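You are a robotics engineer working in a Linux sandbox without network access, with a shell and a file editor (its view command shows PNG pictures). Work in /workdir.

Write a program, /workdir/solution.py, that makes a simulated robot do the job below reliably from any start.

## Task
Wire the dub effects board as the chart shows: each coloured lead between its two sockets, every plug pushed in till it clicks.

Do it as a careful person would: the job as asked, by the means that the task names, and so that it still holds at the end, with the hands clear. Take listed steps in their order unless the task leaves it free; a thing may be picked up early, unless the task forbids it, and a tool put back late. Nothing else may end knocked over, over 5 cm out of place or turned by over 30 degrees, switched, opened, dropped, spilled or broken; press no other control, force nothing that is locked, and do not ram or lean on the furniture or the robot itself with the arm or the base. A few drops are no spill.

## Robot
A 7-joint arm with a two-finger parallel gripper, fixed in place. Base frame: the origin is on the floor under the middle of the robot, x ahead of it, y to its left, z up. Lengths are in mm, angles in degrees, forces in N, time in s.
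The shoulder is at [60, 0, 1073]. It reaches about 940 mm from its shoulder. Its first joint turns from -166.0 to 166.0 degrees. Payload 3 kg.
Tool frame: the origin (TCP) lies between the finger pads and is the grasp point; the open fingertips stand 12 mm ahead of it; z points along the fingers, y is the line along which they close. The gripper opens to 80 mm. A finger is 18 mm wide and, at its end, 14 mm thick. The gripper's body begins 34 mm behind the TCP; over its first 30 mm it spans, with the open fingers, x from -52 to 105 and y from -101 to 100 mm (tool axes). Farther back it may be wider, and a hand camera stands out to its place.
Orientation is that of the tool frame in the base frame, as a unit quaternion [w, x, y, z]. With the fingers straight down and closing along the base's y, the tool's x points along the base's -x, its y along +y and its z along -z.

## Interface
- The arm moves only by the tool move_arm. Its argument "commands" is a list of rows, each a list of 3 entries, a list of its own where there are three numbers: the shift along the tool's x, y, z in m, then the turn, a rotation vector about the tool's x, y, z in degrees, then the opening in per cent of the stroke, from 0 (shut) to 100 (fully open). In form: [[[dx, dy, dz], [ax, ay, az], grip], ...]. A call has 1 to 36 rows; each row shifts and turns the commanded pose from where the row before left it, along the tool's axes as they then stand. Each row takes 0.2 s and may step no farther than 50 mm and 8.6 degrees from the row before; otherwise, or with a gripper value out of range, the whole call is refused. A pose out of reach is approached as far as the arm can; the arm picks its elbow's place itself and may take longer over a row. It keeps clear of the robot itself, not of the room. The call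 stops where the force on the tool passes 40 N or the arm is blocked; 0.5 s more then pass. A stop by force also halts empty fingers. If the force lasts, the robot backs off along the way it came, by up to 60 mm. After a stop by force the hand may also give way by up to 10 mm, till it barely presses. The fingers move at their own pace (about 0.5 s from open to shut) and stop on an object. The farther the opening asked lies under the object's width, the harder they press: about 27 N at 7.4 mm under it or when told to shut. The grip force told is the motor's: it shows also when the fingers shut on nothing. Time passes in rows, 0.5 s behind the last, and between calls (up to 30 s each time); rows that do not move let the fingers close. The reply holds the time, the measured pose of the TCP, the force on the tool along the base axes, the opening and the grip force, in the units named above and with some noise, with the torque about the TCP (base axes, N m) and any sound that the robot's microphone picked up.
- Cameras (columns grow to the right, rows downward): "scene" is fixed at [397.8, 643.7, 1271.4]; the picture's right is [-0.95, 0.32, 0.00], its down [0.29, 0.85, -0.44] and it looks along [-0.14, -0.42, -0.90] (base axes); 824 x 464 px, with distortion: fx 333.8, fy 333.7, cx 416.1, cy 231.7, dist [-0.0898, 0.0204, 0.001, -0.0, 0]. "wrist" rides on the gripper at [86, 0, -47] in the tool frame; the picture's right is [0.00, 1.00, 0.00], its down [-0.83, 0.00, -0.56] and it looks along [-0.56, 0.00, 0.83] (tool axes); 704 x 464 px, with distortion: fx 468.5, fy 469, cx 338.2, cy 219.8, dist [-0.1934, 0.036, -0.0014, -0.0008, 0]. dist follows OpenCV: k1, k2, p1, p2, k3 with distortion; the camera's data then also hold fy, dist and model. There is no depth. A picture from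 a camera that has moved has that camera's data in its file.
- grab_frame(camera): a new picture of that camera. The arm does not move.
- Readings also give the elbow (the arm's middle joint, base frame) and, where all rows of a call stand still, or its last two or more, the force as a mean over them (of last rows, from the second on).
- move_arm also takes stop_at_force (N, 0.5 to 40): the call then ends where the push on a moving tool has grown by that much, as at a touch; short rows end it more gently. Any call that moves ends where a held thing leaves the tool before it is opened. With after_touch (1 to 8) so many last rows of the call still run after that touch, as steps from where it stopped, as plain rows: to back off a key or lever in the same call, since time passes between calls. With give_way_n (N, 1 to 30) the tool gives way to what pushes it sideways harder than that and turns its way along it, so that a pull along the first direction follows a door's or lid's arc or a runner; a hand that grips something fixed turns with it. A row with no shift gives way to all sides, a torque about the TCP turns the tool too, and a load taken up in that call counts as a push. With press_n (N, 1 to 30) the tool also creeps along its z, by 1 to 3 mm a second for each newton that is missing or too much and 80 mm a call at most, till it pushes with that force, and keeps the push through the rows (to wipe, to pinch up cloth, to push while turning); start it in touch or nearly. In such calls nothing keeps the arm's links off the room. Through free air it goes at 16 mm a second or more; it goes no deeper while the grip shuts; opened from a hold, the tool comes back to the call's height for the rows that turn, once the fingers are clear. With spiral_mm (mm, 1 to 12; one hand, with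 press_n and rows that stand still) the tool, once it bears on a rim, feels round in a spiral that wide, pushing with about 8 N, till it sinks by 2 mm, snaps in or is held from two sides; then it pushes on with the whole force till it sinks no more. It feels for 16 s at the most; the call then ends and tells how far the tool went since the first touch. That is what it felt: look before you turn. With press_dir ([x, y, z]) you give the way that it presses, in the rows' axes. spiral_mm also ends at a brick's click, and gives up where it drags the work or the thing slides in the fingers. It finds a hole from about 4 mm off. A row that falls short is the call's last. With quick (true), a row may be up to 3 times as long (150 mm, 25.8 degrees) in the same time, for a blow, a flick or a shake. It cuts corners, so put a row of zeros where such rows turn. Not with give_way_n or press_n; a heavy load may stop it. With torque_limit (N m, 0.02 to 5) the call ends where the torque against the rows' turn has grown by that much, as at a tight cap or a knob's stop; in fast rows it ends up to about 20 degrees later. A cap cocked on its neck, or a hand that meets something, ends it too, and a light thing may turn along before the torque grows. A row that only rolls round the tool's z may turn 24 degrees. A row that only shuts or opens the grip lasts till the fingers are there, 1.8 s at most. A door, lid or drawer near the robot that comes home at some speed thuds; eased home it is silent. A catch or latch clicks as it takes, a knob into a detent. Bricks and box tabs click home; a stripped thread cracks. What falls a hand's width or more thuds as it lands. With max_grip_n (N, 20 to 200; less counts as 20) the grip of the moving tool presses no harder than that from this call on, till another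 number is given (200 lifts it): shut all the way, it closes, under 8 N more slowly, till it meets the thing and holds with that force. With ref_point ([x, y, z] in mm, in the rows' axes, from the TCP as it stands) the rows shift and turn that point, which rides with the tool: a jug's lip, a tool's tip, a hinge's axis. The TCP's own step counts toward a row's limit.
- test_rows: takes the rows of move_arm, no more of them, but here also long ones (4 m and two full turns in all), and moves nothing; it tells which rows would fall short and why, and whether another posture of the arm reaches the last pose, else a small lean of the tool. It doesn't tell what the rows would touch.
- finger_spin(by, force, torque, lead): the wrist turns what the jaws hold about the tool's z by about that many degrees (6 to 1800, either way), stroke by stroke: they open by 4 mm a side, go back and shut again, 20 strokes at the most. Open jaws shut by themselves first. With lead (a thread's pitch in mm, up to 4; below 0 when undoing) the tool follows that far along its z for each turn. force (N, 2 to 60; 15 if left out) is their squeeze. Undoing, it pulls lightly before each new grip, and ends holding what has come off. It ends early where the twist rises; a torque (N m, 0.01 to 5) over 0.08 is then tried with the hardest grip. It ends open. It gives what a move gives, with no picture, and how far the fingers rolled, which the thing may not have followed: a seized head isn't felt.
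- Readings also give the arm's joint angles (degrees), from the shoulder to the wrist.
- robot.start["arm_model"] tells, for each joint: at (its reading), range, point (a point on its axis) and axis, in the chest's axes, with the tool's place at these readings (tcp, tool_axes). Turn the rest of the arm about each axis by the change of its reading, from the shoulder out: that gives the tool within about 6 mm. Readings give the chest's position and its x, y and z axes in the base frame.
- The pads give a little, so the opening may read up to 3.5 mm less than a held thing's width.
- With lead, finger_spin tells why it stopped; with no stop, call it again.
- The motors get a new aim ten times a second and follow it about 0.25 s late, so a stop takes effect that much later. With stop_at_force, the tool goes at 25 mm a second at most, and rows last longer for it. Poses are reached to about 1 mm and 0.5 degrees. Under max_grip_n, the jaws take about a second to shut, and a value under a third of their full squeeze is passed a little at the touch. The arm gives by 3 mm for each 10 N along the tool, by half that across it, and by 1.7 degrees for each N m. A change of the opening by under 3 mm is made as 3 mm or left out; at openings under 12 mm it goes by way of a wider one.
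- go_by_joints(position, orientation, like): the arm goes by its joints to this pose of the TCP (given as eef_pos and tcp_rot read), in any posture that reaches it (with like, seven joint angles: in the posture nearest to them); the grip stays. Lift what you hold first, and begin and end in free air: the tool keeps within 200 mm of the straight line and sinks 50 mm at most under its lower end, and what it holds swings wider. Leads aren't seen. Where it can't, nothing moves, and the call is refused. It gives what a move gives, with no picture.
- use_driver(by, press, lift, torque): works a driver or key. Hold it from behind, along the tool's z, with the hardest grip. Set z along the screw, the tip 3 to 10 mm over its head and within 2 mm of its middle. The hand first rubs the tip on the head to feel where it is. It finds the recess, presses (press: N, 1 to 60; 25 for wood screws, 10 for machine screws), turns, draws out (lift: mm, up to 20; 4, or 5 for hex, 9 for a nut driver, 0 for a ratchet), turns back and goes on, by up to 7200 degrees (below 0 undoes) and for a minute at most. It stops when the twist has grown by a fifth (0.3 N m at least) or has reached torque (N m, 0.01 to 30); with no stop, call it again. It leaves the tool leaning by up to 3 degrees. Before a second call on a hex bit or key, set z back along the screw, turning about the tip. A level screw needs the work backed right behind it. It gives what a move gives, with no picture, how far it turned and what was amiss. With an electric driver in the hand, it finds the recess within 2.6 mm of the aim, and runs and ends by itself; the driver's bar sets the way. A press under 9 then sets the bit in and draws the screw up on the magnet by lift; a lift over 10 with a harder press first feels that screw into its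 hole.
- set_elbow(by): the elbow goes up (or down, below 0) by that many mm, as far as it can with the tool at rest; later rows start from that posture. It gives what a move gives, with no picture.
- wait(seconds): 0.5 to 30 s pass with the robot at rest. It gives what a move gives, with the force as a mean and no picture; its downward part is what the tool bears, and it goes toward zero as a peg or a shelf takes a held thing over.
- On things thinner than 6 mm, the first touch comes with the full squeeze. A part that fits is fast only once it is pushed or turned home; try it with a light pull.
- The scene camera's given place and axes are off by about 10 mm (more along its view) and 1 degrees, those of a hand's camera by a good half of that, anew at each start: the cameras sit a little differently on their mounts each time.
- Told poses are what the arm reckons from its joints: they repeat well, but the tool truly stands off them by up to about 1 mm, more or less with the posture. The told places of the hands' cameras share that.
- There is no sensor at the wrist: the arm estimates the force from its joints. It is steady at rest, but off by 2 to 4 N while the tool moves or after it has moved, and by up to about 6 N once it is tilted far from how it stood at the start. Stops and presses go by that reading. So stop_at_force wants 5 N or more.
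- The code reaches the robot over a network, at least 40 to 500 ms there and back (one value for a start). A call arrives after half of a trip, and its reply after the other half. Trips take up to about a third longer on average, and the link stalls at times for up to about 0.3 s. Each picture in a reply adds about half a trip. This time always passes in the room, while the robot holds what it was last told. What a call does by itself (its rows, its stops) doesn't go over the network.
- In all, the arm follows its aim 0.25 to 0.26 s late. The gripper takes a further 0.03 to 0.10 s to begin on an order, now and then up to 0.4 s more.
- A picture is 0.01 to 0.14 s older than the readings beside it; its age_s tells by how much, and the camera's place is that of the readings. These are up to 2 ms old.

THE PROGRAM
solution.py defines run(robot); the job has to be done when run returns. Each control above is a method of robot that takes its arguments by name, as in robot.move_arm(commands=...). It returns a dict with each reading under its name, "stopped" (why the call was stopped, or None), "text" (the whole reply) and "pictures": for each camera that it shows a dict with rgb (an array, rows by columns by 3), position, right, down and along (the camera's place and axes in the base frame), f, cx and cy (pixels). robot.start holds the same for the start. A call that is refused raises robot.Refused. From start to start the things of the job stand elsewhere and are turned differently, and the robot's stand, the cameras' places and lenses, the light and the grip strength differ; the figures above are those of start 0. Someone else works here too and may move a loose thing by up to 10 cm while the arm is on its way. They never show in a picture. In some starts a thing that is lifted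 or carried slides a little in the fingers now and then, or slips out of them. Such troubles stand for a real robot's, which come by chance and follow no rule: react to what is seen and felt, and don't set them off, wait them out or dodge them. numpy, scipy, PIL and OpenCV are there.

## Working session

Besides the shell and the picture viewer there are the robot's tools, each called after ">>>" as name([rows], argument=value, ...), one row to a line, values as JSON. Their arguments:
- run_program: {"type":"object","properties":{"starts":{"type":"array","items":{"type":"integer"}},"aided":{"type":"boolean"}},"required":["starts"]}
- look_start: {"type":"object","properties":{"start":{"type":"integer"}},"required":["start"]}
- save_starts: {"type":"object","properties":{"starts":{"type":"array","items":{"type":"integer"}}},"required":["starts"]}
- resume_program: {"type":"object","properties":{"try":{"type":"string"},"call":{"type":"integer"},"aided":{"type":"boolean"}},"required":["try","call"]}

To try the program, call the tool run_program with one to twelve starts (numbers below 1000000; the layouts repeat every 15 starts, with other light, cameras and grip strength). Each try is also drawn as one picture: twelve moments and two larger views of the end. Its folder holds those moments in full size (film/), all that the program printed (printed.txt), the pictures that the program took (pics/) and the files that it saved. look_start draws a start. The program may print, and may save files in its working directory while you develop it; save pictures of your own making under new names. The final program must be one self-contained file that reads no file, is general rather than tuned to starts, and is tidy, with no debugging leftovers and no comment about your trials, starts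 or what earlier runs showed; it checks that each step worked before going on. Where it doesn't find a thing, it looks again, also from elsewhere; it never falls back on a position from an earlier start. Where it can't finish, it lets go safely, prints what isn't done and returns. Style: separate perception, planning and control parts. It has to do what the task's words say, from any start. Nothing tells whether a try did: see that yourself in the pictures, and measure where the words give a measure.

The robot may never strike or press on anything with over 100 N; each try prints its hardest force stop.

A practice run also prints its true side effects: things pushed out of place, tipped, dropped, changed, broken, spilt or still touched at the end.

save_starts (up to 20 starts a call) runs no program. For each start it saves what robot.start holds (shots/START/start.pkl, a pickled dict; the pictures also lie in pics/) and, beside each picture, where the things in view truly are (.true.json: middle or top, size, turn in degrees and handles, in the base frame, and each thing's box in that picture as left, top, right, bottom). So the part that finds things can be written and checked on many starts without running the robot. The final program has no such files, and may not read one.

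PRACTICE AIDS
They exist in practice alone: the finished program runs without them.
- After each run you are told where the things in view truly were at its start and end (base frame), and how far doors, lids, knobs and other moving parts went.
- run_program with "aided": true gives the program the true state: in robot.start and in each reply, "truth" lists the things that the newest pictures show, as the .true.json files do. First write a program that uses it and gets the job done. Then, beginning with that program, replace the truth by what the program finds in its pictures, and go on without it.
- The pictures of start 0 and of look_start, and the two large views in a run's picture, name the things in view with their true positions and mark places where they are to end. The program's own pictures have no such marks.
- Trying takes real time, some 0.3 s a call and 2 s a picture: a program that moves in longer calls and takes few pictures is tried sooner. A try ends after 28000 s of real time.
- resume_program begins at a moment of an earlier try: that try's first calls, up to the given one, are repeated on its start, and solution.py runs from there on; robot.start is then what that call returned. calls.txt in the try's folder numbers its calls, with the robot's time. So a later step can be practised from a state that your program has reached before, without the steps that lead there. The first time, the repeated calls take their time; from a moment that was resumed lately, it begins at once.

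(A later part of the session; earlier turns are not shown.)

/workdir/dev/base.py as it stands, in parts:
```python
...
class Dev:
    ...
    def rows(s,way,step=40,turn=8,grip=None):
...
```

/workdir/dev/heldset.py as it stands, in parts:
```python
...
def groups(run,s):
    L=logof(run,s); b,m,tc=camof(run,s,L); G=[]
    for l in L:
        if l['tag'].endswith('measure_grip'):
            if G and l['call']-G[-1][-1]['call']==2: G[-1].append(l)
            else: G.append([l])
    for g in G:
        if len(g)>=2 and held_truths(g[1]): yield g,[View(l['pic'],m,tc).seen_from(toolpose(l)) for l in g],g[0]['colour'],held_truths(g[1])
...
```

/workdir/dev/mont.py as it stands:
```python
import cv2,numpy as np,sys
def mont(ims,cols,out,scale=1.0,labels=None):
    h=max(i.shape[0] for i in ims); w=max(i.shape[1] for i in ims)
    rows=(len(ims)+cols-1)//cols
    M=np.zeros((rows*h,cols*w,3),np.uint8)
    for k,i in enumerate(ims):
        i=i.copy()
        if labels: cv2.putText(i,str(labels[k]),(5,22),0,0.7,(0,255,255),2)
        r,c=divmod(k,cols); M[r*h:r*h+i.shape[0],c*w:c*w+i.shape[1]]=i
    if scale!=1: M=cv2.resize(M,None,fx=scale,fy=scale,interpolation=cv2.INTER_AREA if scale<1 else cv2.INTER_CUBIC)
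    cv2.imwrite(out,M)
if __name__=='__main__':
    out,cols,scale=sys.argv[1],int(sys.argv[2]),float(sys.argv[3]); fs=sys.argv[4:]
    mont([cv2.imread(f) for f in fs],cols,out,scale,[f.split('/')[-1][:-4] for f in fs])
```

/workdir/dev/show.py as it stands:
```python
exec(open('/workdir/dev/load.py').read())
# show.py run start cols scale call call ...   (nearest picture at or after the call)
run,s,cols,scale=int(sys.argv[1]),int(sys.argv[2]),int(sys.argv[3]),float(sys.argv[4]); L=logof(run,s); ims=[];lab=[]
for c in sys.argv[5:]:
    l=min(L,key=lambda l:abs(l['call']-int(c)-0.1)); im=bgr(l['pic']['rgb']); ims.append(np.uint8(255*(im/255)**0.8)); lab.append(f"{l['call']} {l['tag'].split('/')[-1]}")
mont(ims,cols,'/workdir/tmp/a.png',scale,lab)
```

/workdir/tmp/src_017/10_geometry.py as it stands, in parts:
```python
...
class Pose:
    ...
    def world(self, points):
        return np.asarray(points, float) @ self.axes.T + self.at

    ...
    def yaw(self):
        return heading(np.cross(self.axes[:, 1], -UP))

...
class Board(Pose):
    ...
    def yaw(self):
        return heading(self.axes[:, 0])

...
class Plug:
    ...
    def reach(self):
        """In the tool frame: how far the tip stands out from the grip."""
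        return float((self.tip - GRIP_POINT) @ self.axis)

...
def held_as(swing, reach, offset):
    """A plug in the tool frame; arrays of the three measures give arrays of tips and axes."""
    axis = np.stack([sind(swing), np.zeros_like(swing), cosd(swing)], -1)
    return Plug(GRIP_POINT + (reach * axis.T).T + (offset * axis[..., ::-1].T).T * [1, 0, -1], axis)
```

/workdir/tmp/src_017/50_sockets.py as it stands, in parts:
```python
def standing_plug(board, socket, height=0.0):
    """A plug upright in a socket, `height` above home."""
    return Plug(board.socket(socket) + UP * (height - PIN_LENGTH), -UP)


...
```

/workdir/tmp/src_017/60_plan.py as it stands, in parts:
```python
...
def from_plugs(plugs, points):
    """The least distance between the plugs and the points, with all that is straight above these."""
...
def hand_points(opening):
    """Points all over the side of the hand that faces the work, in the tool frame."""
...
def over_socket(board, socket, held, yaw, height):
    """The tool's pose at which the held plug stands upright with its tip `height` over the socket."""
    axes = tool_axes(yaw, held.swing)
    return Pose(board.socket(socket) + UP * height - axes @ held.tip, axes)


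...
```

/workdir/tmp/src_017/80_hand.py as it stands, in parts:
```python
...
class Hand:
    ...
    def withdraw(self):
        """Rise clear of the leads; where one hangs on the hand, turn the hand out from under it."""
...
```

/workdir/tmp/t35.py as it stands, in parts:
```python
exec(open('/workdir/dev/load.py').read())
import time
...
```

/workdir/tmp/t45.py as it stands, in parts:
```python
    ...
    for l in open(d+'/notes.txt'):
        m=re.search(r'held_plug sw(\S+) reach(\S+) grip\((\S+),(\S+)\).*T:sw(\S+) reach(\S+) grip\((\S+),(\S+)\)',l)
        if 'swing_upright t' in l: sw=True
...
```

View /workdir/tmp/a.png

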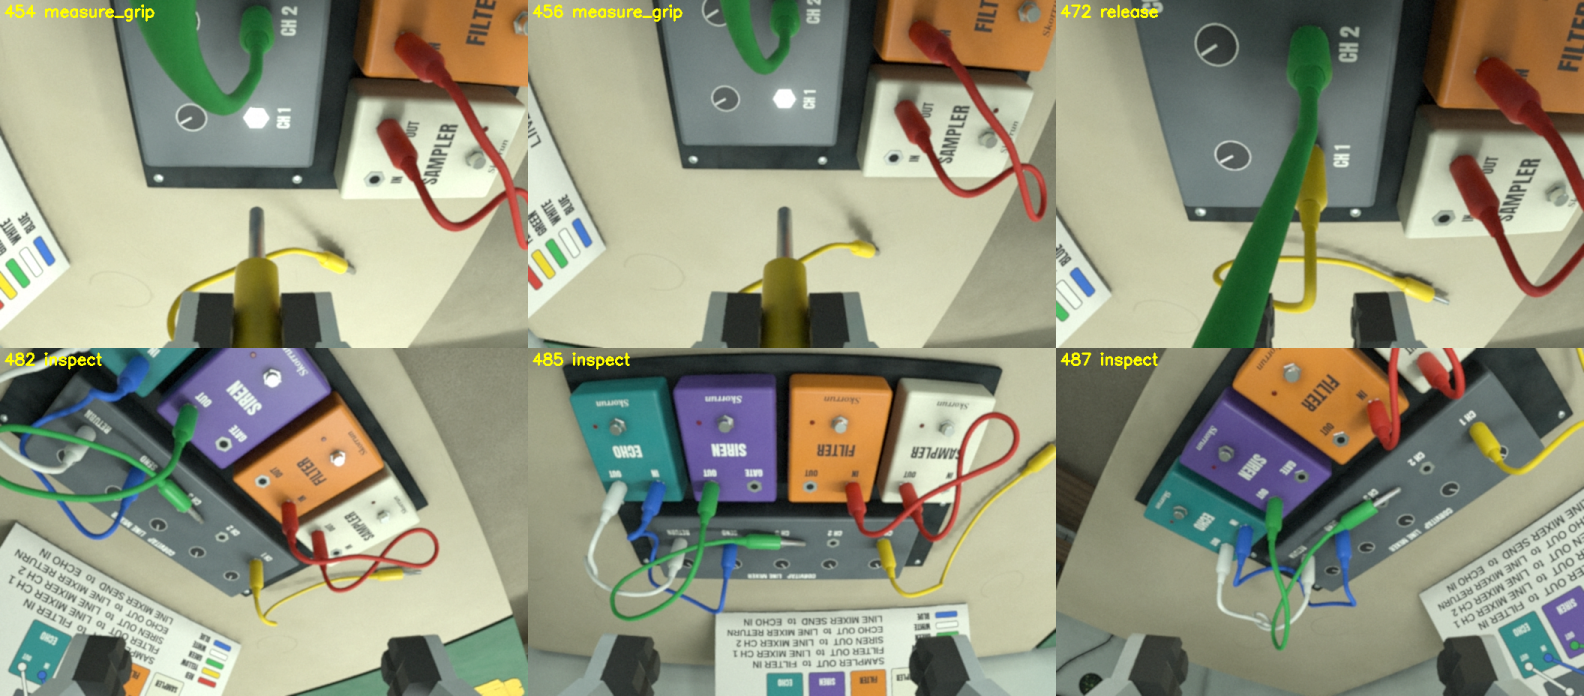

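```bash
cd /workdir && grep -h "withdraw.*stopped" runs/01[457]*/moves.txt | wc -l; grep -c "withdraw.*stopped" runs/01[457]*/moves.txt | grep -v ":0"; awk -F'[][]' '$2>=165 && $2<=200' runs/017_start11/notes.txt | cut -c1-200; echo; awk -F'[][]' '$2>=160 && $2<=215' runs/017_start13/notes.txt | cut -c1-200;  awk -F'[][]' '$2>=304 && $2<=340' runs/017_start9/moves.txt | cut -c1-150; awk -F'[][]' '$2>=300 && $2<=312' runs/017_start9/notes.txt | cut -c1-200; python3 dev/show.py 17 13 3 0.75 168 170 186 188 203 205
```

```text
6
runs/014_start0/moves.txt:1
runs/017_start15/moves.txt:5
[167] height_in_socket ECHO IN 0.5
[173] look_round blue (290,0,345) ['(308,24,-27)h17d16s1.00'] T:(307,25,-26)t72 (117,0,9)t1
[175] plug_again (308,24,-27)h18d16s1.00 T:(307,25,-26)t72 (117,0,9)t1
[177] plug_again (306,23,-27)h18d18s1.00 T:(307,25,-26)t72 (117,0,9)t1
[182] pick open31 slide0 cost1.3 yaw26 dz-0.0 t308 at(291,18,19) F(0,0,0) gap13.3 q(17,33,0,118,0,29,-144)
[185] held_plug sw69 reach63.7 grip(2.2,0.1) tip[61.5 -0.6 23.2] sc1.05 n2 T:sw79 reach64.2 grip(0.3,4.1) tip[63.3 -0.9 16.2]
[187] held_plug sw80 reach64.0 grip(0.2,4.4) tip[63.2 -0.7 15.8] sc1.04 n3 T:sw79 reach64.6 grip(0.3,3.9) tip[63.7 -0.1 16.1]
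[187] SETBACK stand_upright the plug sits badly in the fingers t313 at(291,18,68) F(-1,0,0) gap13.3 q(16,27,0,119,0,34,-144)
[192] put_down t326 at(265,-30,35) F(0,-1,0) gap45.4 q(16,25,1,130,-1,25,-143)
[193] recover t334 at(265,-30,210) F(0,-1,0) gap45.4 q(14,4,2,128,0,48,-144)
[197] look_round blue (265,-30,-28) ['(311,-6,-32)h31d-2s1.00'] T:(311,-5,-32)t89 (117,0,9)t0
[199] plug_again (311,-6,-32)h32d-2s1.00 T:(311,-5,-32)t89 (117,0,9)t0

[163] height_in_socket ECHO IN -1.0
[167] look_round blue (290,0,345) ['(343,10,-32)h48d4s1.00'] T:(345,10,-31)t84 (119,1,10)t0
[169] plug_again (344,10,-32)h48d4s1.00 T:(345,10,-31)t84 (119,1,10)t0
[171] plug_again (344,10,-32)h48d6s0.97 T:(345,10,-31)t84 (119,1,10)t0
[176] SETBACK pick_up/pick the fingers don't hold just a plug's barrel t317 at(335,0,-27) F(3,0,2) gap23.8 q(14,40,-1,114,2,26,-172)
[181] put_down t325 at(265,70,36) F(2,1,1) gap44.5 q(23,35,-2,110,2,34,-163)
[182] recover t333 at(265,70,211) F(1,0,-2) gap44.5 q(22,18,-1,108,0,54,-162)
[186] look_round blue (265,70,-28) ['(260,90,-33)h72d-1s1.00'] T:(261,90,-32)t90 (119,1,10)t0
[188] plug_again (260,90,-33)h73d-2s0.97 T:(261,90,-32)t90 (119,1,10)t0
[190] plug_again (261,90,-33)h73d-1s0.93 T:(261,90,-32)t90 (119,1,10)t0
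[192]    ! move_arm stopped in row 10: the force on the tool changed by as much as was ask  t355 at(258,81,-23) F(2,1,3) gap22.5 q(20,44,2,106,-4,30,-183)
[192] SETBACK pick_up/pick something is in the fingers' way t355 at(258,81,-23) F(2,1,3) gap22.5 q(20,44,2,106,-4,30,-183)
[193] recover t365 at(259,80,209) F(2,0,0) gap22.5 q(17,19,5,107,-2,54,-184)
[197] look_round blue (258,83,-33) ['(258,96,-33)h78d-1s1.00'] T:(259,96,-31)t90 (119,1,10)t0
[199] plug_again (258,96,-33)h78d-1s0.98 T:(259,96,-31)t90 (119,1,10)t0
[201] plug_again (258,96,-33)h78d-2s0.94 T:(259,96,-31)t90 (119,1,10)t0
[207] pick open28 slide12 cost1.5 yaw78 dz1.0 t394 at(256,83,13) F(1,-1,0) gap13.8 q(17,39,5,108,-6,33,-187)
[210] held_plug sw92 reach51.8 grip(0.0,6.5) tip[51.8  0.3  4.8] sc1.27 n2 T:sw90 reach52.0 grip(0.0,5.1) tip[52.   0.6  5.1]
[215] swing_upright t416 at(206,-36,60) F(3,-1,1) gap13.8 q(65,31,-48,126,52,56,25)
[304] wire/insert move_arm 12 t630 aim[204.4 -35.7  80.3] at[107.7  79.8 129.5] F[ 0.3 -0.6  1. ] gap13.9 q(25,12,16,131,-12,37,95)  
[306] insert/measure_grip move_arm 2 t632 aim[108.1  79.6 129.1] at[108.4  79.3 154.9] F[0.6 0.4 1.2] gap14.1 q(25,10,16,131,-10,40,93)  
[308] wire/insert move_arm 4 t636 aim[108.1  79.6 154.1] at[108.3  79.7 134.8] F[1.6 0.7 0.9] gap14.1 q(26,12,15,131,-13,38,95)  
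[309] insert/feed_pin move_arm 5 t638 aim[107.9  80.  134. ] at[107.8  80.2  99.6] F[ 0.4 -0.7  1.3] gap14.1 q(26,16,14,131,-16,33,98)  
[310] insert/feed_pin move_arm 5 t640 aim[107.9  80.   99. ] at[108.1  80.3  62.1] F[ 1.4 -0.   1.7] gap14.1 q(28,21,12,131,-19,29,100)  
[311] insert/feed_pin move_arm 1 t641 aim[107.9  80.   61. ] at[108.1  80.2  62. ] F[1.4 0.1 1.7] gap14.1 q(28,21,12,131,-19,29,100)  
[312] insert/feed_pin move_arm 8 t644 aim[108.1  80.2  62. ] at[108.5  80.2  43.9] F[ 4.  -2.2  4.4] gap14.1 q(28,24,11,130,-20,28,101)  
[313] insert/push_home move_arm 1 t645 aim[107.9  80.   43. ] at[108.7  80.2  41.6] F[ 2.3 -2.8  9.4] gap14.1 q(28,24,11,130,-20,27,101)  
[314] insert/push_home move_arm 1 t646 aim[108.9  79.4  39. ] at[108.6  79.8  36.8] F[2.8 1.8 6.5] gap14.1 q(29,25,11,130,-20,26,102)  
[315] insert/push_home move_arm 1 t647 aim[109.5  78.7  35. ] at[109.1  80.2  35.3] F[ 1.9 -1.4 13. ] gap14.1 q(29,25,11,130,-20,26,101)  
[316] insert/push_home move_arm 1 t648 aim[110.2  79.2  31. ] at[109.2  80.   34. ] F[-0.8 -1.6 17. ] gap14.1 q(29,25,11,130,-20,26,101)  
[317] insert/push_home move_arm 1 t649 aim[110.7  78.9  27.8] at[109.2  80.   33.7] F[ 0.1 -0.8 18.8] gap14.1 q(29,25,10,130,-21,26,102)  
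[318] insert/push_home move_arm 12 t652 aim[110.5  78.4  26.2] at[109.1  80.1  31.4] F[-1.8 -1.  13.5] gap14.1 q(28,26,11,130,-20,26,101)  
[319] insert/push_home move_arm 1 t654 aim[110.5  78.4  26.2] at[109.1  80.   30.6] F[-1.  -0.6 18.6] gap14.1 q(29,26,10,130,-20,26,102)  
[320] insert/push_home move_arm 1 t655 aim[110.1  78.2  23.2] at[109.   80.1  30.3] F[ 0.8 -2.5 19.6] gap14.1 q(29,26,10,130,-21,26,102)  
[321] insert/push_home move_arm 16 t659 aim[109.8  78.1  22.3] at[109.1  80.2  29. ] F[ 1.1 -0.4 16.5] gap14.1 q(29,26,10,129,-21,26,102)  
[322] insert/push_home move_arm 1 t660 aim[109.8  78.1  22.3] at[109.1  80.2  29. ] F[ 0.6 -0.6 19.2] gap14.1 q(29,26,10,129,-21,26,102)  
[323] insert/push_home move_arm 18 t664 aim[110.1  78.   20.5] at[108.4  80.1  27.2] F[ 0.6  0.4 16.9] gap14.1 q(27,27,12,129,-23,26,104)  
[324] insert/push_home move_arm 1 t665 aim[110.1  78.   20.5] at[108.4  80.1  27.2] F[ 0.4 -0.9 19.5] gap14.1 q(27,27,12,129,-23,26,104)  
[325] insert/push_home move_arm 22 t670 aim[110.2  78.1  18.8] at[108.6  80.   26. ] F[ 1.   1.1 17.1] gap14.1 q(29,27,10,129,-21,26,102)  
[326] insert/push_home move_arm 1 t672 aim[110.2  78.1  18.8] at[108.7  80.1  25.6] F[ 0.2 -1.3 19.2] gap14.1 q(29,27,10,129,-21,26,102)  
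[327] insert/push_home move_arm 1 t672 aim[110.5  78.4  17.3] at[108.7  80.   25.6] F[0.9 5.1 4.9] gap14.1 q(29,27,10,129,-21,26,102)  
[328] insert/grip_standing move_arm 1 t675 aim[110.5  78.   23.7] at[107.7  80.5  27.6] F[-0.3 -0.7  5.8] gap23.9 q(29,26,10,129,-20,27,102)  
[329] insert/grip_standing move_arm 2 t676 aim[110.5  78.   23.7] at[111.4  80.8  32.8] F[ 0.4 -1.6  1.9] gap23.9 q(24,26,15,130,-15,26,95)  
[330] insert/grip_standing move_arm 1 t677 aim[112.   80.   32.3] at[111.8  80.2  32.8] F[-0.  -1.1  0.9] gap14.1 q(24,26,15,130,-15,26,95)  
[331] insert/push_home move_arm 1 t678 aim[112.   80.   32.3] at[111.7  80.2  32.8] F[-0.4 -4.5 10.1] gap14.1 q(24,26,15,130,-15,26,95)  
[332] insert/push_home move_arm 1 t679 aim[112.   79.7  28.3] at[111.4  80.4  30.2] F[-0.4 -0.6 13.7] gap14.1 q(24,26,14,130,-15,26,95) snap 
[333] insert/push_home move_arm 1 t680 aim[111.9  78.6  24.3] at[111.4  80.4  29.1] F[-0.9 -0.9 16.4] gap14.1 q(24,27,14,130,-15,26,95)  
[334] insert/push_home move_arm 1 t682 aim[111.8  78.4  22.9] at[111.4  80.2  29.1] F[-0.3  3.5  3.2] gap14.1 q(24,26,14,130,-15,26,95)  
[335] insert/release move_arm 1 t683 aim[111.6  78.2  28.3] at[110.9  79.3  30. ] F[1.  1.8 3.8] gap23.9 q(24,26,14,130,-15,26,95)  
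[336] insert/release move_arm 18 t687 aim[111.6  78.2  28.3] at[111.2  78.8  99. ] F[ 0.8 -0.4  1.3] gap23.9 q(21,17,18,131,-9,33,91)  
[338] release/withdraw move_arm 5 t693 aim[111.6  78.2  98.3] at[111.5  79.3 211.1] F[-0.1 -1.6 -0.2] gap23.9 q(20,4,20,128,-2,48,86)  
[339] wire/look_round move_arm 18 t698 aim[111.6  78.2 210. ] at[-462.7  -33.   208.6] F[ 1.  -0.1  0.1] gap80.0 q(61,33,40,95,-14,60,94)  
[300] swing_upright t624 at(204,-36,55) F(-1,-1,1) gap14.1 q(10,14,12,143,28,35,42)
[303] held_plug sw4 reach48.4 grip(-3.5,5.9) tip[-0.1  0.4 54.2] sc1.48 n2 T:sw3 reach48.6 grip(-3.7,5.9) tip[-1.3  0.  54.4]
[307] held_plug sw5 reach48.3 grip(-3.6,6.0) tip[ 0.2  0.  54.2] sc1.30 n2 T:sw4 reach48.8 grip(-2.4,5.9) tip[ 0.9  0.4 54.6]
[312] feed_pin RETURN yaw-180 t644 at(109,80,44) F(1,-4,4) gap14.1 q(28,24,11,130,-20,28,101)
```

View /workdir/tmp/a.png

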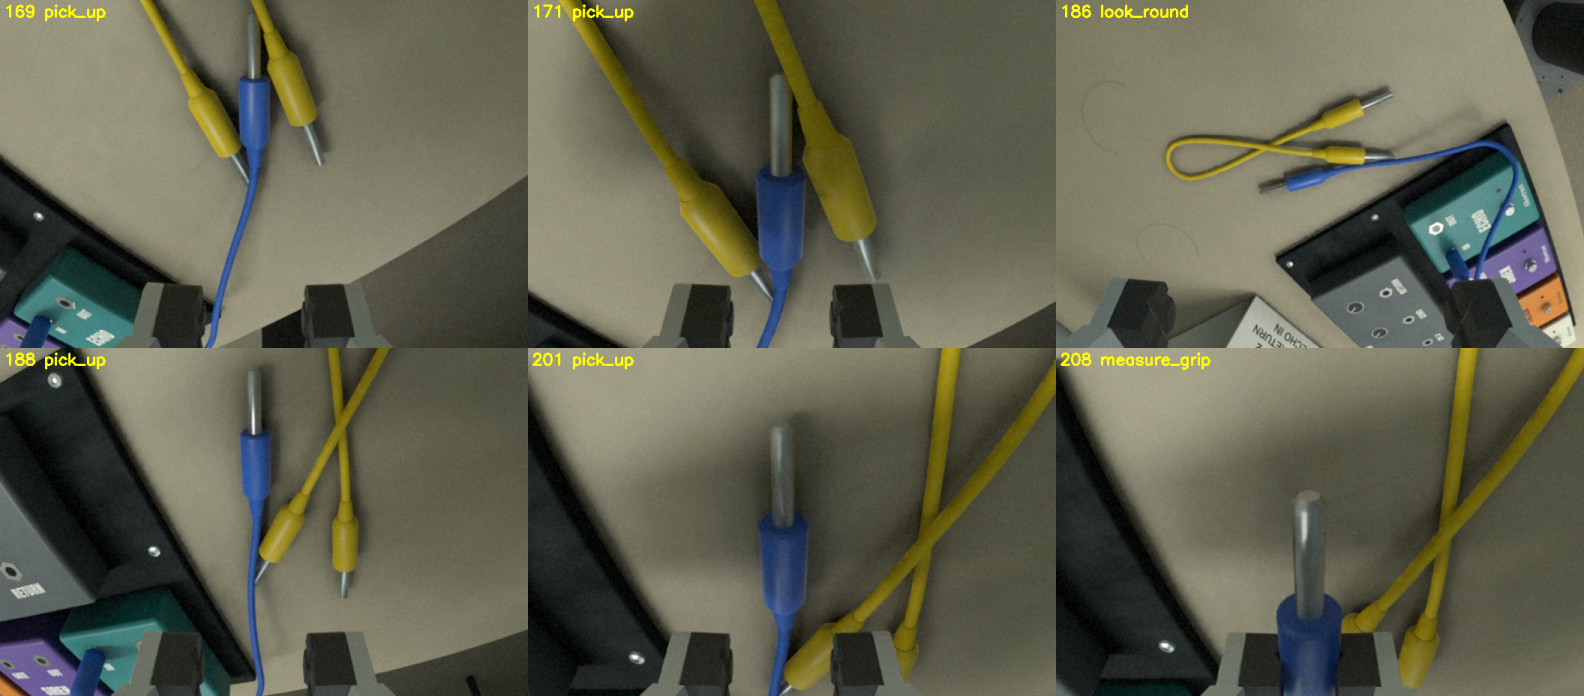

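```bash
cd /workdir && cat > tmp/t47.py <<'E'
exec(open('/workdir/dev/load.py').read())
import re
b=Board([0,0,0],0); rows=[]
for d in sorted(glob.glob(sys.argv[1])):
    home=set(); M=open(d+'/moves.txt').read().split('\n'); feed=None
    for l in open(d+'/notes.txt'):
        m=re.search(r'held_plug sw(\S+) reach(\S+) grip\((\S+),(\S+)\).*?(T:sw(\S+) reach(\S+) grip\((\S+),(\S+)\))?$',l)
        m=re.search(r'held_plug sw(\S+) reach(\S+) grip\((\S+),(\S+)\)',l)
        if m: H=[float(x) for x in m.groups()]; t=re.search(r'T:sw(\S+) reach(\S+)',l); T=t.groups() if t else None
        m=re.search(r'\[(\d+)\] feed_pin (.*) yaw(\S+) ',l)
        if m: feed=(int(m[1]),m[2],float(m[3]))
        m=re.search(r'\[(\d+)\] push_home (.*) (True|False)',l)
        if m:
            if feed:
                h=held_as(H[0],H[1],H[2]); P=over_socket(b,feed[1],h,feed[2],-30); 
                room=from_plugs([standing_plug(b,s) for s in home if s!=feed[1]],P.world(hand_points(24.)[hand_points(24.)[:,2]<-30]))
                mv=[x for x in M if x and feed[0]<int(x[1:x.index(']')])<=int(m[1])]
                w=sum(int(x.split('move_arm')[1].split()[0])>5 for x in mv)
                rows.append((min(room,99),w,m[3],feed[1],feed[2],H[1],H[0],T,d[5:],m[1])); feed=None
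            if m[3]=='True': home.add(m[2])
rows.sort(key=lambda r:r[0])
for r in rows:
    if r[0]<17 or r[1]>0: print(f"{r[0]:.1f}",*r[1:])
print(len(rows))
E
python3 tmp/t47.py 'runs/017_*'
```

```text
2.7 0 True CH 2 0.0 51.8 9.0 ('8', '49.7') 017_start10 353
5.2 0 True CH 2 0.0 50.8 7.0 ('5', '48.7') 017_start16 393
5.3 1 True CH 2 0.0 51.1 7.0 ('7', '50.7') 017_start11 393
5.3 0 True SIREN OUT 0.0 50.2 8.0 ('6', '50.4') 017_start16 437
6.0 1 True FILTER OUT 0.0 49.5 7.0 ('5', '49.4') 017_start37 505
6.1 1 True SIREN OUT -15.0 46.7 10.0 ('9', '49.1') 017_start15 420
6.5 1 True SIREN OUT 0.0 49.1 6.0 ('5', '47.5') 017_start12 490
6.6 0 True CH 2 0.0 54.2 8.0 ('8', '53.9') 017_start12 442
7.0 0 True SIREN OUT 0.0 50.5 7.0 ('7', '51.9') 017_start11 441
7.5 1 True CH 2 0.0 53.3 7.0 ('5', '52.7') 017_start13 385
7.5 0 True FILTER OUT 0.0 51.4 7.0 ('7', '50.1') 017_start10 497
8.4 1 True CH 2 0.0 52.8 6.0 ('5', '51.2') 017_start12 357
8.7 0 True CH 2 0.0 52.8 6.0 ('5', '53.7') 017_start9 383
8.8 1 True ECHO OUT -180.0 51.1 9.0 ('8', '50.7') 017_start15 274
9.1 0 True CH 2 0.0 53.2 6.0 ('7', '51.2') 017_start37 365
9.1 0 True CH 1 0.0 53.5 11.0 ('11', '54.1') 017_start11 491
9.2 1 True CH 2 -180.0 47.4 6.0 ('5', '47.5') 017_start15 589
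9.5 1 True ECHO OUT -180.0 50.9 7.0 ('7', '50.0') 017_start13 289
9.8 0 True RETURN -180.0 56.3 -14.0 ('-13', '55.5') 017_start14 305
9.9 1 True FILTER OUT 0.0 52.0 6.0 ('6', '52.4') 017_start13 529
10.0 0 True ECHO OUT -180.0 51.7 8.0 ('7', '51.3') 017_start9 275
10.3 1 True RETURN -180.0 46.4 7.0 ('7', '45.6') 017_start13 336
10.3 1 True SIREN OUT 0.0 50.0 4.0 ('4', '46.0') 017_start10 403
10.4 0 True CH 1 0.0 51.5 7.0 ('6', '51.5') 017_start14 449
10.5 1 True CH 1 0.0 50.9 6.0 ('5', '50.4') 017_start13 484
10.5 0 True SIREN OUT 0.0 52.6 6.0 ('5', '51.8') 017_start37 409
10.7 0 True ECHO OUT -180.0 51.5 6.0 ('5', '51.0') 017_start39 261
10.9 0 True FILTER OUT 0.0 53.0 6.0 ('6', '54.0') 017_start9 521
10.9 1 True CH 2 -15.0 51.2 11.0 ('8', '51.2') 017_start15 372
10.9 1 True RETURN -180.0 47.6 13.0 ('12', '45.7') 017_start10 304
11.0 1 True CH 1 0.0 52.3 7.0 ('6', '50.5') 017_start16 489
11.2 0 True RETURN -180.0 48.1 5.0 ('6', '49.1') 017_start39 310
11.2 0 True ECHO OUT -180.0 52.9 8.0 ('7', '53.0') 017_start11 294
11.4 0 True CH 1 0.0 53.6 8.0 ('8', '51.5') 017_start10 452
11.5 4 False RETURN -180.0 48.3 5.0 ('4', '48.8') 017_start9 327
11.7 0 True ECHO OUT -180.0 53.0 7.0 ('6', '51.5') 017_start37 254
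11.8 0 True CH 1 0.0 51.5 5.0 ('4', '52.2') 017_start39 454
12.0 1 True CH 1 0.0 52.4 6.0 ('6', '52.7') 017_start12 540
12.2 0 True ECHO OUT -180.0 53.0 6.0 ('5', '52.4') 017_start16 278
12.3 1 True RETURN -180.0 49.5 3.0 ('4', '47.6') 017_start16 343
12.3 0 True ECHO OUT -180.0 53.1 6.0 ('5', '52.5') 017_start12 255
12.3 0 True FILTER OUT 0.0 53.1 5.0 ('5', '53.0') 017_start16 534
12.5 1 True FILTER OUT 0.0 53.2 5.0 ('4', '55.1') 017_start11 562
12.7 0 True FILTER OUT 0.0 53.4 5.0 ('4', '55.9') 017_start15 529
13.4 4 True RETURN -180.0 49.0 9.0 ('8', '48.8') 017_start12 308
13.4 0 True CH 1 0.0 53.5 5.0 ('4', '53.7') 017_start9 477
13.6 0 True FILTER OUT 0.0 53.0 4.0 ('4', '54.2') 017_start39 498
13.6 0 True CH 1 0.0 53.5 5.0 ('5', '52.9') 017_start37 459
14.1 0 True CH 2 0.0 54.8 4.0 ('5', '55.4') 017_start14 352
14.4 0 True CH 2 0.0 56.7 5.0 ('5', '56.0') 017_start39 360
14.8 0 True ECHO OUT -180.0 55.1 5.0 ('5', '54.0') 017_start10 257
14.8 0 True SIREN OUT 0.0 52.6 2.0 ('5', '53.6') 017_start14 399
14.9 0 True RETURN -180.0 52.3 2.0 ('2', '51.9') 017_start15 319
15.5 0 True CH 1 0.0 54.0 3.0 ('3', '54.4') 017_start15 469
15.9 0 True ECHO OUT -180.0 55.6 4.0 ('3', '56.5') 017_start14 255
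16.5 4 False RETURN -180.0 53.0 5.0 ('5', '53.3') 017_start37 305
20.1 1 True CH 1 0.0 57.9 -0.0 ('4', '57.5') 017_start12 689
21.5 1 True SIREN OUT 0.0 59.0 1.0 ('2', '58.6') 017_start13 432
24.0 1 True FILTER IN 0.0 51.7 5.0 ('5', '53.9') 017_start11 112
42.8 1 True SEND -180.0 55.5 4.0 ('3', '56.0') 017_start13 237
86.9 1 True SAMPLER OUT 0.0 54.2 3.0 ('5', '55.5') 017_start14 159
87.2 1 True SAMPLER OUT 0.0 56.0 3.0 ('4', '57.0') 017_start9 161
99.0 1 True SAMPLER OUT 0.0 57.0 2.0 ('3', '56.3') 017_start13 66
99.0 1 True SAMPLER OUT 0.0 52.6 6.0 ('7', '50.3') 017_start37 67
99.0 1 True SAMPLER OUT 0.0 56.0 3.0 ('3', '58.2') 017_start39 67
104
```

```bash
cd /workdir && awk -F'[][]' '($2>=367 && $2<=379) || ($2>=571 && $2<=584)' runs/017_start12/moves.txt | cut -c1-160; echo;  awk -F'[][]' '($2>=288 && $2<=312)' runs/017_start37/moves.txt | cut -c1-150; grep -h "grip_standing t" runs/017*/notes.txt | cut -c1-100
```

```text
[367] wire/grip_in move_arm 15 t755 aim[-271.5  -45.   206.5] at[-55.5  79.5 106.9] F[ 0.8  0.8 -1.1] gap24.4 q(45,36,7,96,-6,48,-80)  
[368] grip_in/grip_standing move_arm 1 t756 aim[-56.   80.  107.7] at[-55.7  79.2 106.8] F[ 1.   0.8 -0.8] gap24.4 q(45,36,7,96,-6,48,-80)  
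[369] grip_in/grip_standing move_arm 16 t760 aim[-56.   80.  107.7] at[-56.6  80.4  29.8] F[-0.2  0.5  3.7] gap24.4 q(45,45,7,94,-8,42,-80)  
[370] grip_in/grip_standing move_arm 1 t762 aim[-56.   80.   27.7] at[-56.7  80.   29.7] F[0.  0.1 4.4] gap13.9 q(45,45,7,94,-8,42,-80)  
[371] wire/pull_out move_arm 1 t763 aim[-56.   80.   27.7] at[-56.7  80.   29.7] F[-0.4  1.8 -2.9] gap13.9 q(45,45,7,94,-8,42,-80)  
[372] wire/pull_out move_arm 1 t764 aim[-56.   80.   31.7] at[-56.8  79.6  29.9] F[-0.9  4.6 -9.9] gap13.9 q(45,44,7,94,-8,41,-80)  
[373] wire/pull_out move_arm 1 t765 aim[-56.1  80.5  35.7] at[-56.2  81.4  37.7] F[ 1.3 -2.7 -3.9] gap16.0 q(45,44,7,94,-8,42,-80)  
[374] wire/pull_out move_arm 1 t766 aim[-56.3  81.6  39.7] at[-55.7  80.   40.3] F[ 2.1  2.2 -8.6] gap13.7 q(45,43,7,95,-8,42,-80)  
[375] wire/pull_out move_arm 1 t767 aim[-56.   81.   43.7] at[-55.3  80.4  43. ] F[ -0.8  -1.6 -12.1] gap13.7 q(44,43,7,94,-7,43,-80)  
[376] wire/pull_out move_arm 1 t768 aim[-55.5  81.5  47.7] at[-55.4  80.9  51.3] F[ 1.8 -4.2 -4.4] gap13.7 q(44,42,7,94,-7,44,-80)  
[377] wire/pull_out move_arm 1 t769 aim[-55.7  81.1  51.3] at[-55.4  80.2  54.9] F[ 1.3 -0.1 -3.7] gap13.7 q(44,42,8,95,-7,43,-80)  
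[378] wire/pull_out move_arm 7 t772 aim[-55.3  80.1  55.3] at[-55.6  79.4 104.8] F[ 2.  -2.  -2.7] gap13.7 q(44,37,8,96,-7,48,-80) pop 
[379] wire move_arm 6 t782 aim[-55.3  80.1 105.3] at[-55.9  79.7 344.8] F[ 3.  -2.1 -3.7] gap13.7 q(43,24,10,80,-4,77,-82)  
[571] wire/grip_in move_arm 10 t1202 aim[-161.4  -75.7  206.5] at[-111.    79.1  108.5] F[ 1.2 -1.8 -1.9] gap23.5 q(46,38,12,94,-10,49,-74)  
[572] grip_in/grip_standing move_arm 1 t1203 aim[-112.    80.   107.7] at[-111.    79.   108.7] F[ 1.4 -1.7 -1.9] gap23.5 q(46,38,12,94,-10,49,-74)  
[573] grip_in/grip_standing move_arm 16 t1207 aim[-112.    80.   107.7] at[-113.1   81.8   34.2] F[-0.4  1.7  6.6] gap23.5 q(47,46,9,92,-10,43,-73)  
[574] grip_in/grip_standing move_arm 1 t1208 aim[-112.    80.    27.7] at[-113.2   80.9   33.7] F[ 0.1 -1.   7.9] gap13.9 q(47,46,10,91,-10,44,-73)  
[575] wire/pull_out move_arm 1 t1209 aim[-112.    80.    27.7] at[-113.2   80.7   33.8] F[-0.5  2.9 -1. ] gap13.9 q(47,46,10,92,-10,44,-73)  
[576] wire/pull_out move_arm 1 t1210 aim[-112.    79.8   31.7] at[-113.    80.2   33.8] F[-0.9  2.9 -5.8] gap13.9 q(47,46,10,92,-10,44,-73)  
[577] wire/pull_out move_arm 1 t1211 aim[-112.1   80.5   35.7] at[-113.    79.9   35.2] F[ 0.6  2.4 -9.9] gap13.9 q(47,46,10,92,-10,44,-73)  
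[578] wire/pull_out move_arm 1 t1212 aim[-112.3   81.2   39.7] at[-112.9   79.8   38.1] F[  0.    0.6 -13. ] gap13.9 q(47,45,10,92,-10,44,-73)  
[579] wire/pull_out move_arm 1 t1213 aim[-112.2   81.8   43.7] at[-112.8   79.8   40.5] F[  0.6   1.6 -13.9] gap13.9 q(47,45,10,92,-10,44,-74)  
[580] wire/pull_out move_arm 1 t1214 aim[-112.2   81.9   46.9] at[-112.7   80.2   42.7] F[  0.5  -0.8 -14.1] gap13.9 q(47,45,10,92,-10,44,-74)  
[581] wire/pull_out move_arm 1 t1215 aim[-112.    82.3   49.7] at[-112.4   80.4   50.5] F[ 0.6 -1.9 -6.1] gap13.9 q(47,44,10,92,-10,45,-74)  
[582] wire/pull_out move_arm 1 t1216 aim[-111.9   82.1   52.5] at[-111.4   80.8   56.8] F[-0.2 -2.1 -2.8] gap13.9 q(47,43,10,92,-10,45,-74) pop 
[583] wire/pull_out move_arm 7 t1219 aim[-111.8   81.7   56.5] at[-110.6   81.2  106.6] F[ 3.3 -2.5 -2. ] gap13.9 q(46,38,11,93,-9,50,-74)  
[584] wire move_arm 6 t1229 aim[-111.8   81.7  106.5] at[-110.9   79.9  345.5] F[ 0.2 -0.2 -3.5] gap13.9 q(44,26,15,77,-7,78,-76)  

[288] insert/feed_pin move_arm 5 t566 aim[105.9  79.5 103.7] at[106.2  80.   65.2] F[ 0.6 -1.5  0.3] gap14.0 q(44,34,-7,108,-2,37,85)  
[289] insert/feed_pin move_arm 1 t568 aim[105.9  79.5  65.7] at[106.   80.   65.5] F[ 0.6 -1.4  0.2] gap14.0 q(44,34,-7,108,-2,37,85)  
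[290] insert/feed_pin move_arm 8 t570 aim[106.   80.   65.5] at[105.4  79.8  48.9] F[ 0.6 -0.1  4.3] gap14.0 q(44,36,-7,108,-2,36,85)  
[291] insert/push_home move_arm 1 t571 aim[105.9  79.5  47.7] at[105.3  79.9  45.5] F[ 1.5 -0.9  4.7] gap14.0 q(44,36,-7,108,-2,36,85)  
[292] insert/push_home move_arm 1 t572 aim[106.   79.5  43.7] at[105.7  79.8  41.8] F[-1.6  0.4  6.1] gap14.0 q(44,36,-7,108,-2,35,84)  
[293] insert/push_home move_arm 1 t573 aim[106.4  79.3  39.7] at[105.7  80.2  40.9] F[ 0.2 -2.8 10.2] gap14.0 q(44,37,-7,108,-2,35,85)  
[294] insert/push_home move_arm 1 t574 aim[106.   79.4  35.7] at[105.5  80.3  39.7] F[-0.5 -3.6 14.3] gap14.0 q(44,37,-7,108,-2,35,85)  
[295] insert/push_home move_arm 1 t575 aim[106.1  78.7  31.7] at[105.5  80.1  36.7] F[-0.5 -2.3 14.9] gap14.0 q(44,37,-7,108,-2,34,85)  
[296] insert/push_home move_arm 1 t576 aim[105.9  77.8  29. ] at[105.5  79.9  36.5] F[-1.6 -2.5 17.8] gap14.0 q(44,37,-7,108,-2,34,85)  
[297] insert/push_home move_arm 12 t579 aim[105.8  77.2  26.6] at[105.   79.9  35. ] F[-0.3 -1.1 15.1] gap14.0 q(44,37,-7,108,-2,34,85)  
[298] insert/push_home move_arm 1 t580 aim[105.8  77.2  26.6] at[104.9  79.9  34.9] F[-0.6 -1.1 18.7] gap14.0 q(44,37,-7,108,-2,34,85)  
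[299] insert/push_home move_arm 16 t584 aim[105.7  76.9  24.2] at[104.8  79.7  32.6] F[-0.1  2.4 15.4] gap14.0 q(44,38,-6,108,-2,34,86)  
[300] insert/push_home move_arm 1 t585 aim[105.7  76.9  24.2] at[104.8  79.8  32.5] F[-1.1 -1.9 20.5] gap14.0 q(44,38,-7,108,-2,34,86)  
[301] insert/push_home move_arm 18 t590 aim[105.7  77.5  22. ] at[104.9  79.9  30.5] F[-2.3 -1.6 18.1] gap14.0 q(43,38,-6,108,-3,34,86)  
[302] insert/push_home move_arm 1 t591 aim[105.7  77.5  22. ] at[104.9  79.9  30.5] F[-1.1 -0.8 18.2] gap14.0 q(43,38,-6,108,-3,34,86)  
[303] insert/push_home move_arm 22 t596 aim[105.1  77.1  20.8] at[104.4  79.8  28.7] F[-0.9  1.5 14.8] gap14.0 q(42,38,-5,108,-3,34,86)  
[304] insert/push_home move_arm 1 t597 aim[105.1  77.1  20.8] at[104.3  80.   28.6] F[-1.8 -3.4 20.3] gap14.0 q(42,38,-5,108,-4,34,86)  
[305] insert/push_home move_arm 1 t598 aim[104.9  77.5  18.4] at[104.3  79.7  28.6] F[0.8 6.4 4.6] gap14.0 q(42,38,-5,108,-4,34,86)  
[306] insert/grip_standing move_arm 1 t600 aim[104.4  76.6  25.3] at[104.5  79.2  29.7] F[-0.4 -1.3  3.4] gap23.8 q(43,38,-5,108,-4,34,86)  
[307] insert/grip_standing move_arm 2 t601 aim[104.4  76.6  25.3] at[109.1  80.4  31.5] F[-6.7 -0.5  1. ] gap24.0 q(38,38,-2,107,1,35,81)  
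[308] insert/grip_standing move_arm 1 t602 aim[112.   80.   30.7] at[110.1  80.6  32.5] F[-4.7 -2.3  3.7] gap14.3 q(37,38,-1,106,1,36,81)  
[309] insert/push_home move_arm 1 t603 aim[112.   80.   30.7] at[110.1  80.6  32.5] F[-2.3 -2.8 11.6] gap14.3 q(38,38,-1,106,1,36,81)  
[310] insert/push_home move_arm 1 t604 aim[110.8  79.4  26.7] at[110.   80.7  31. ] F[-2.6 -2.3 16.3] gap14.3 q(38,38,-1,106,1,36,81)  
[311] insert/push_home move_arm 1 t605 aim[110.2  78.7  22.9] at[109.7  80.7  29.9] F[-1.7 -1.8 15.4] gap14.3 q(38,38,-1,106,1,35,81)  
[312] insert/push_home move_arm 1 t606 aim[109.6  78.1  21.1] at[109.9  80.7  27.6] F[-1.   1.3 14.1] gap14.3 q(38,38,-1,106,1,35,80) snap 
[370] grip_standing t762 at(-57,80,30) F(0,0,4) gap13.9 q(45,45,7,94,-8,42,-80)
[574] grip_standing t1208 at(-113,81,34) F(-1,-1,8) gap13.9 q(47,46,10,91,-10,44,-73)
[617] grip_standing t1297 at(-114,81,33) F(-2,1,8) gap13.9 q(47,46,10,92,-10,43,-74)
[658] grip_standing t1386 at(-114,81,33) F(-1,0,10) gap13.9 q(47,46,10,91,-10,44,-74)
[701] grip_standing t1476 at(-115,81,33) F(-1,-2,8) gap13.9 q(48,46,9,91,-10,44,-73)
[308] grip_standing t602 at(110,81,32) F(-5,2,4) gap14.3 q(37,38,-1,106,1,36,81)
[330] grip_standing t677 at(112,80,33) F(-1,-1,1) gap14.1 q(24,26,15,130,-15,26,95)
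```

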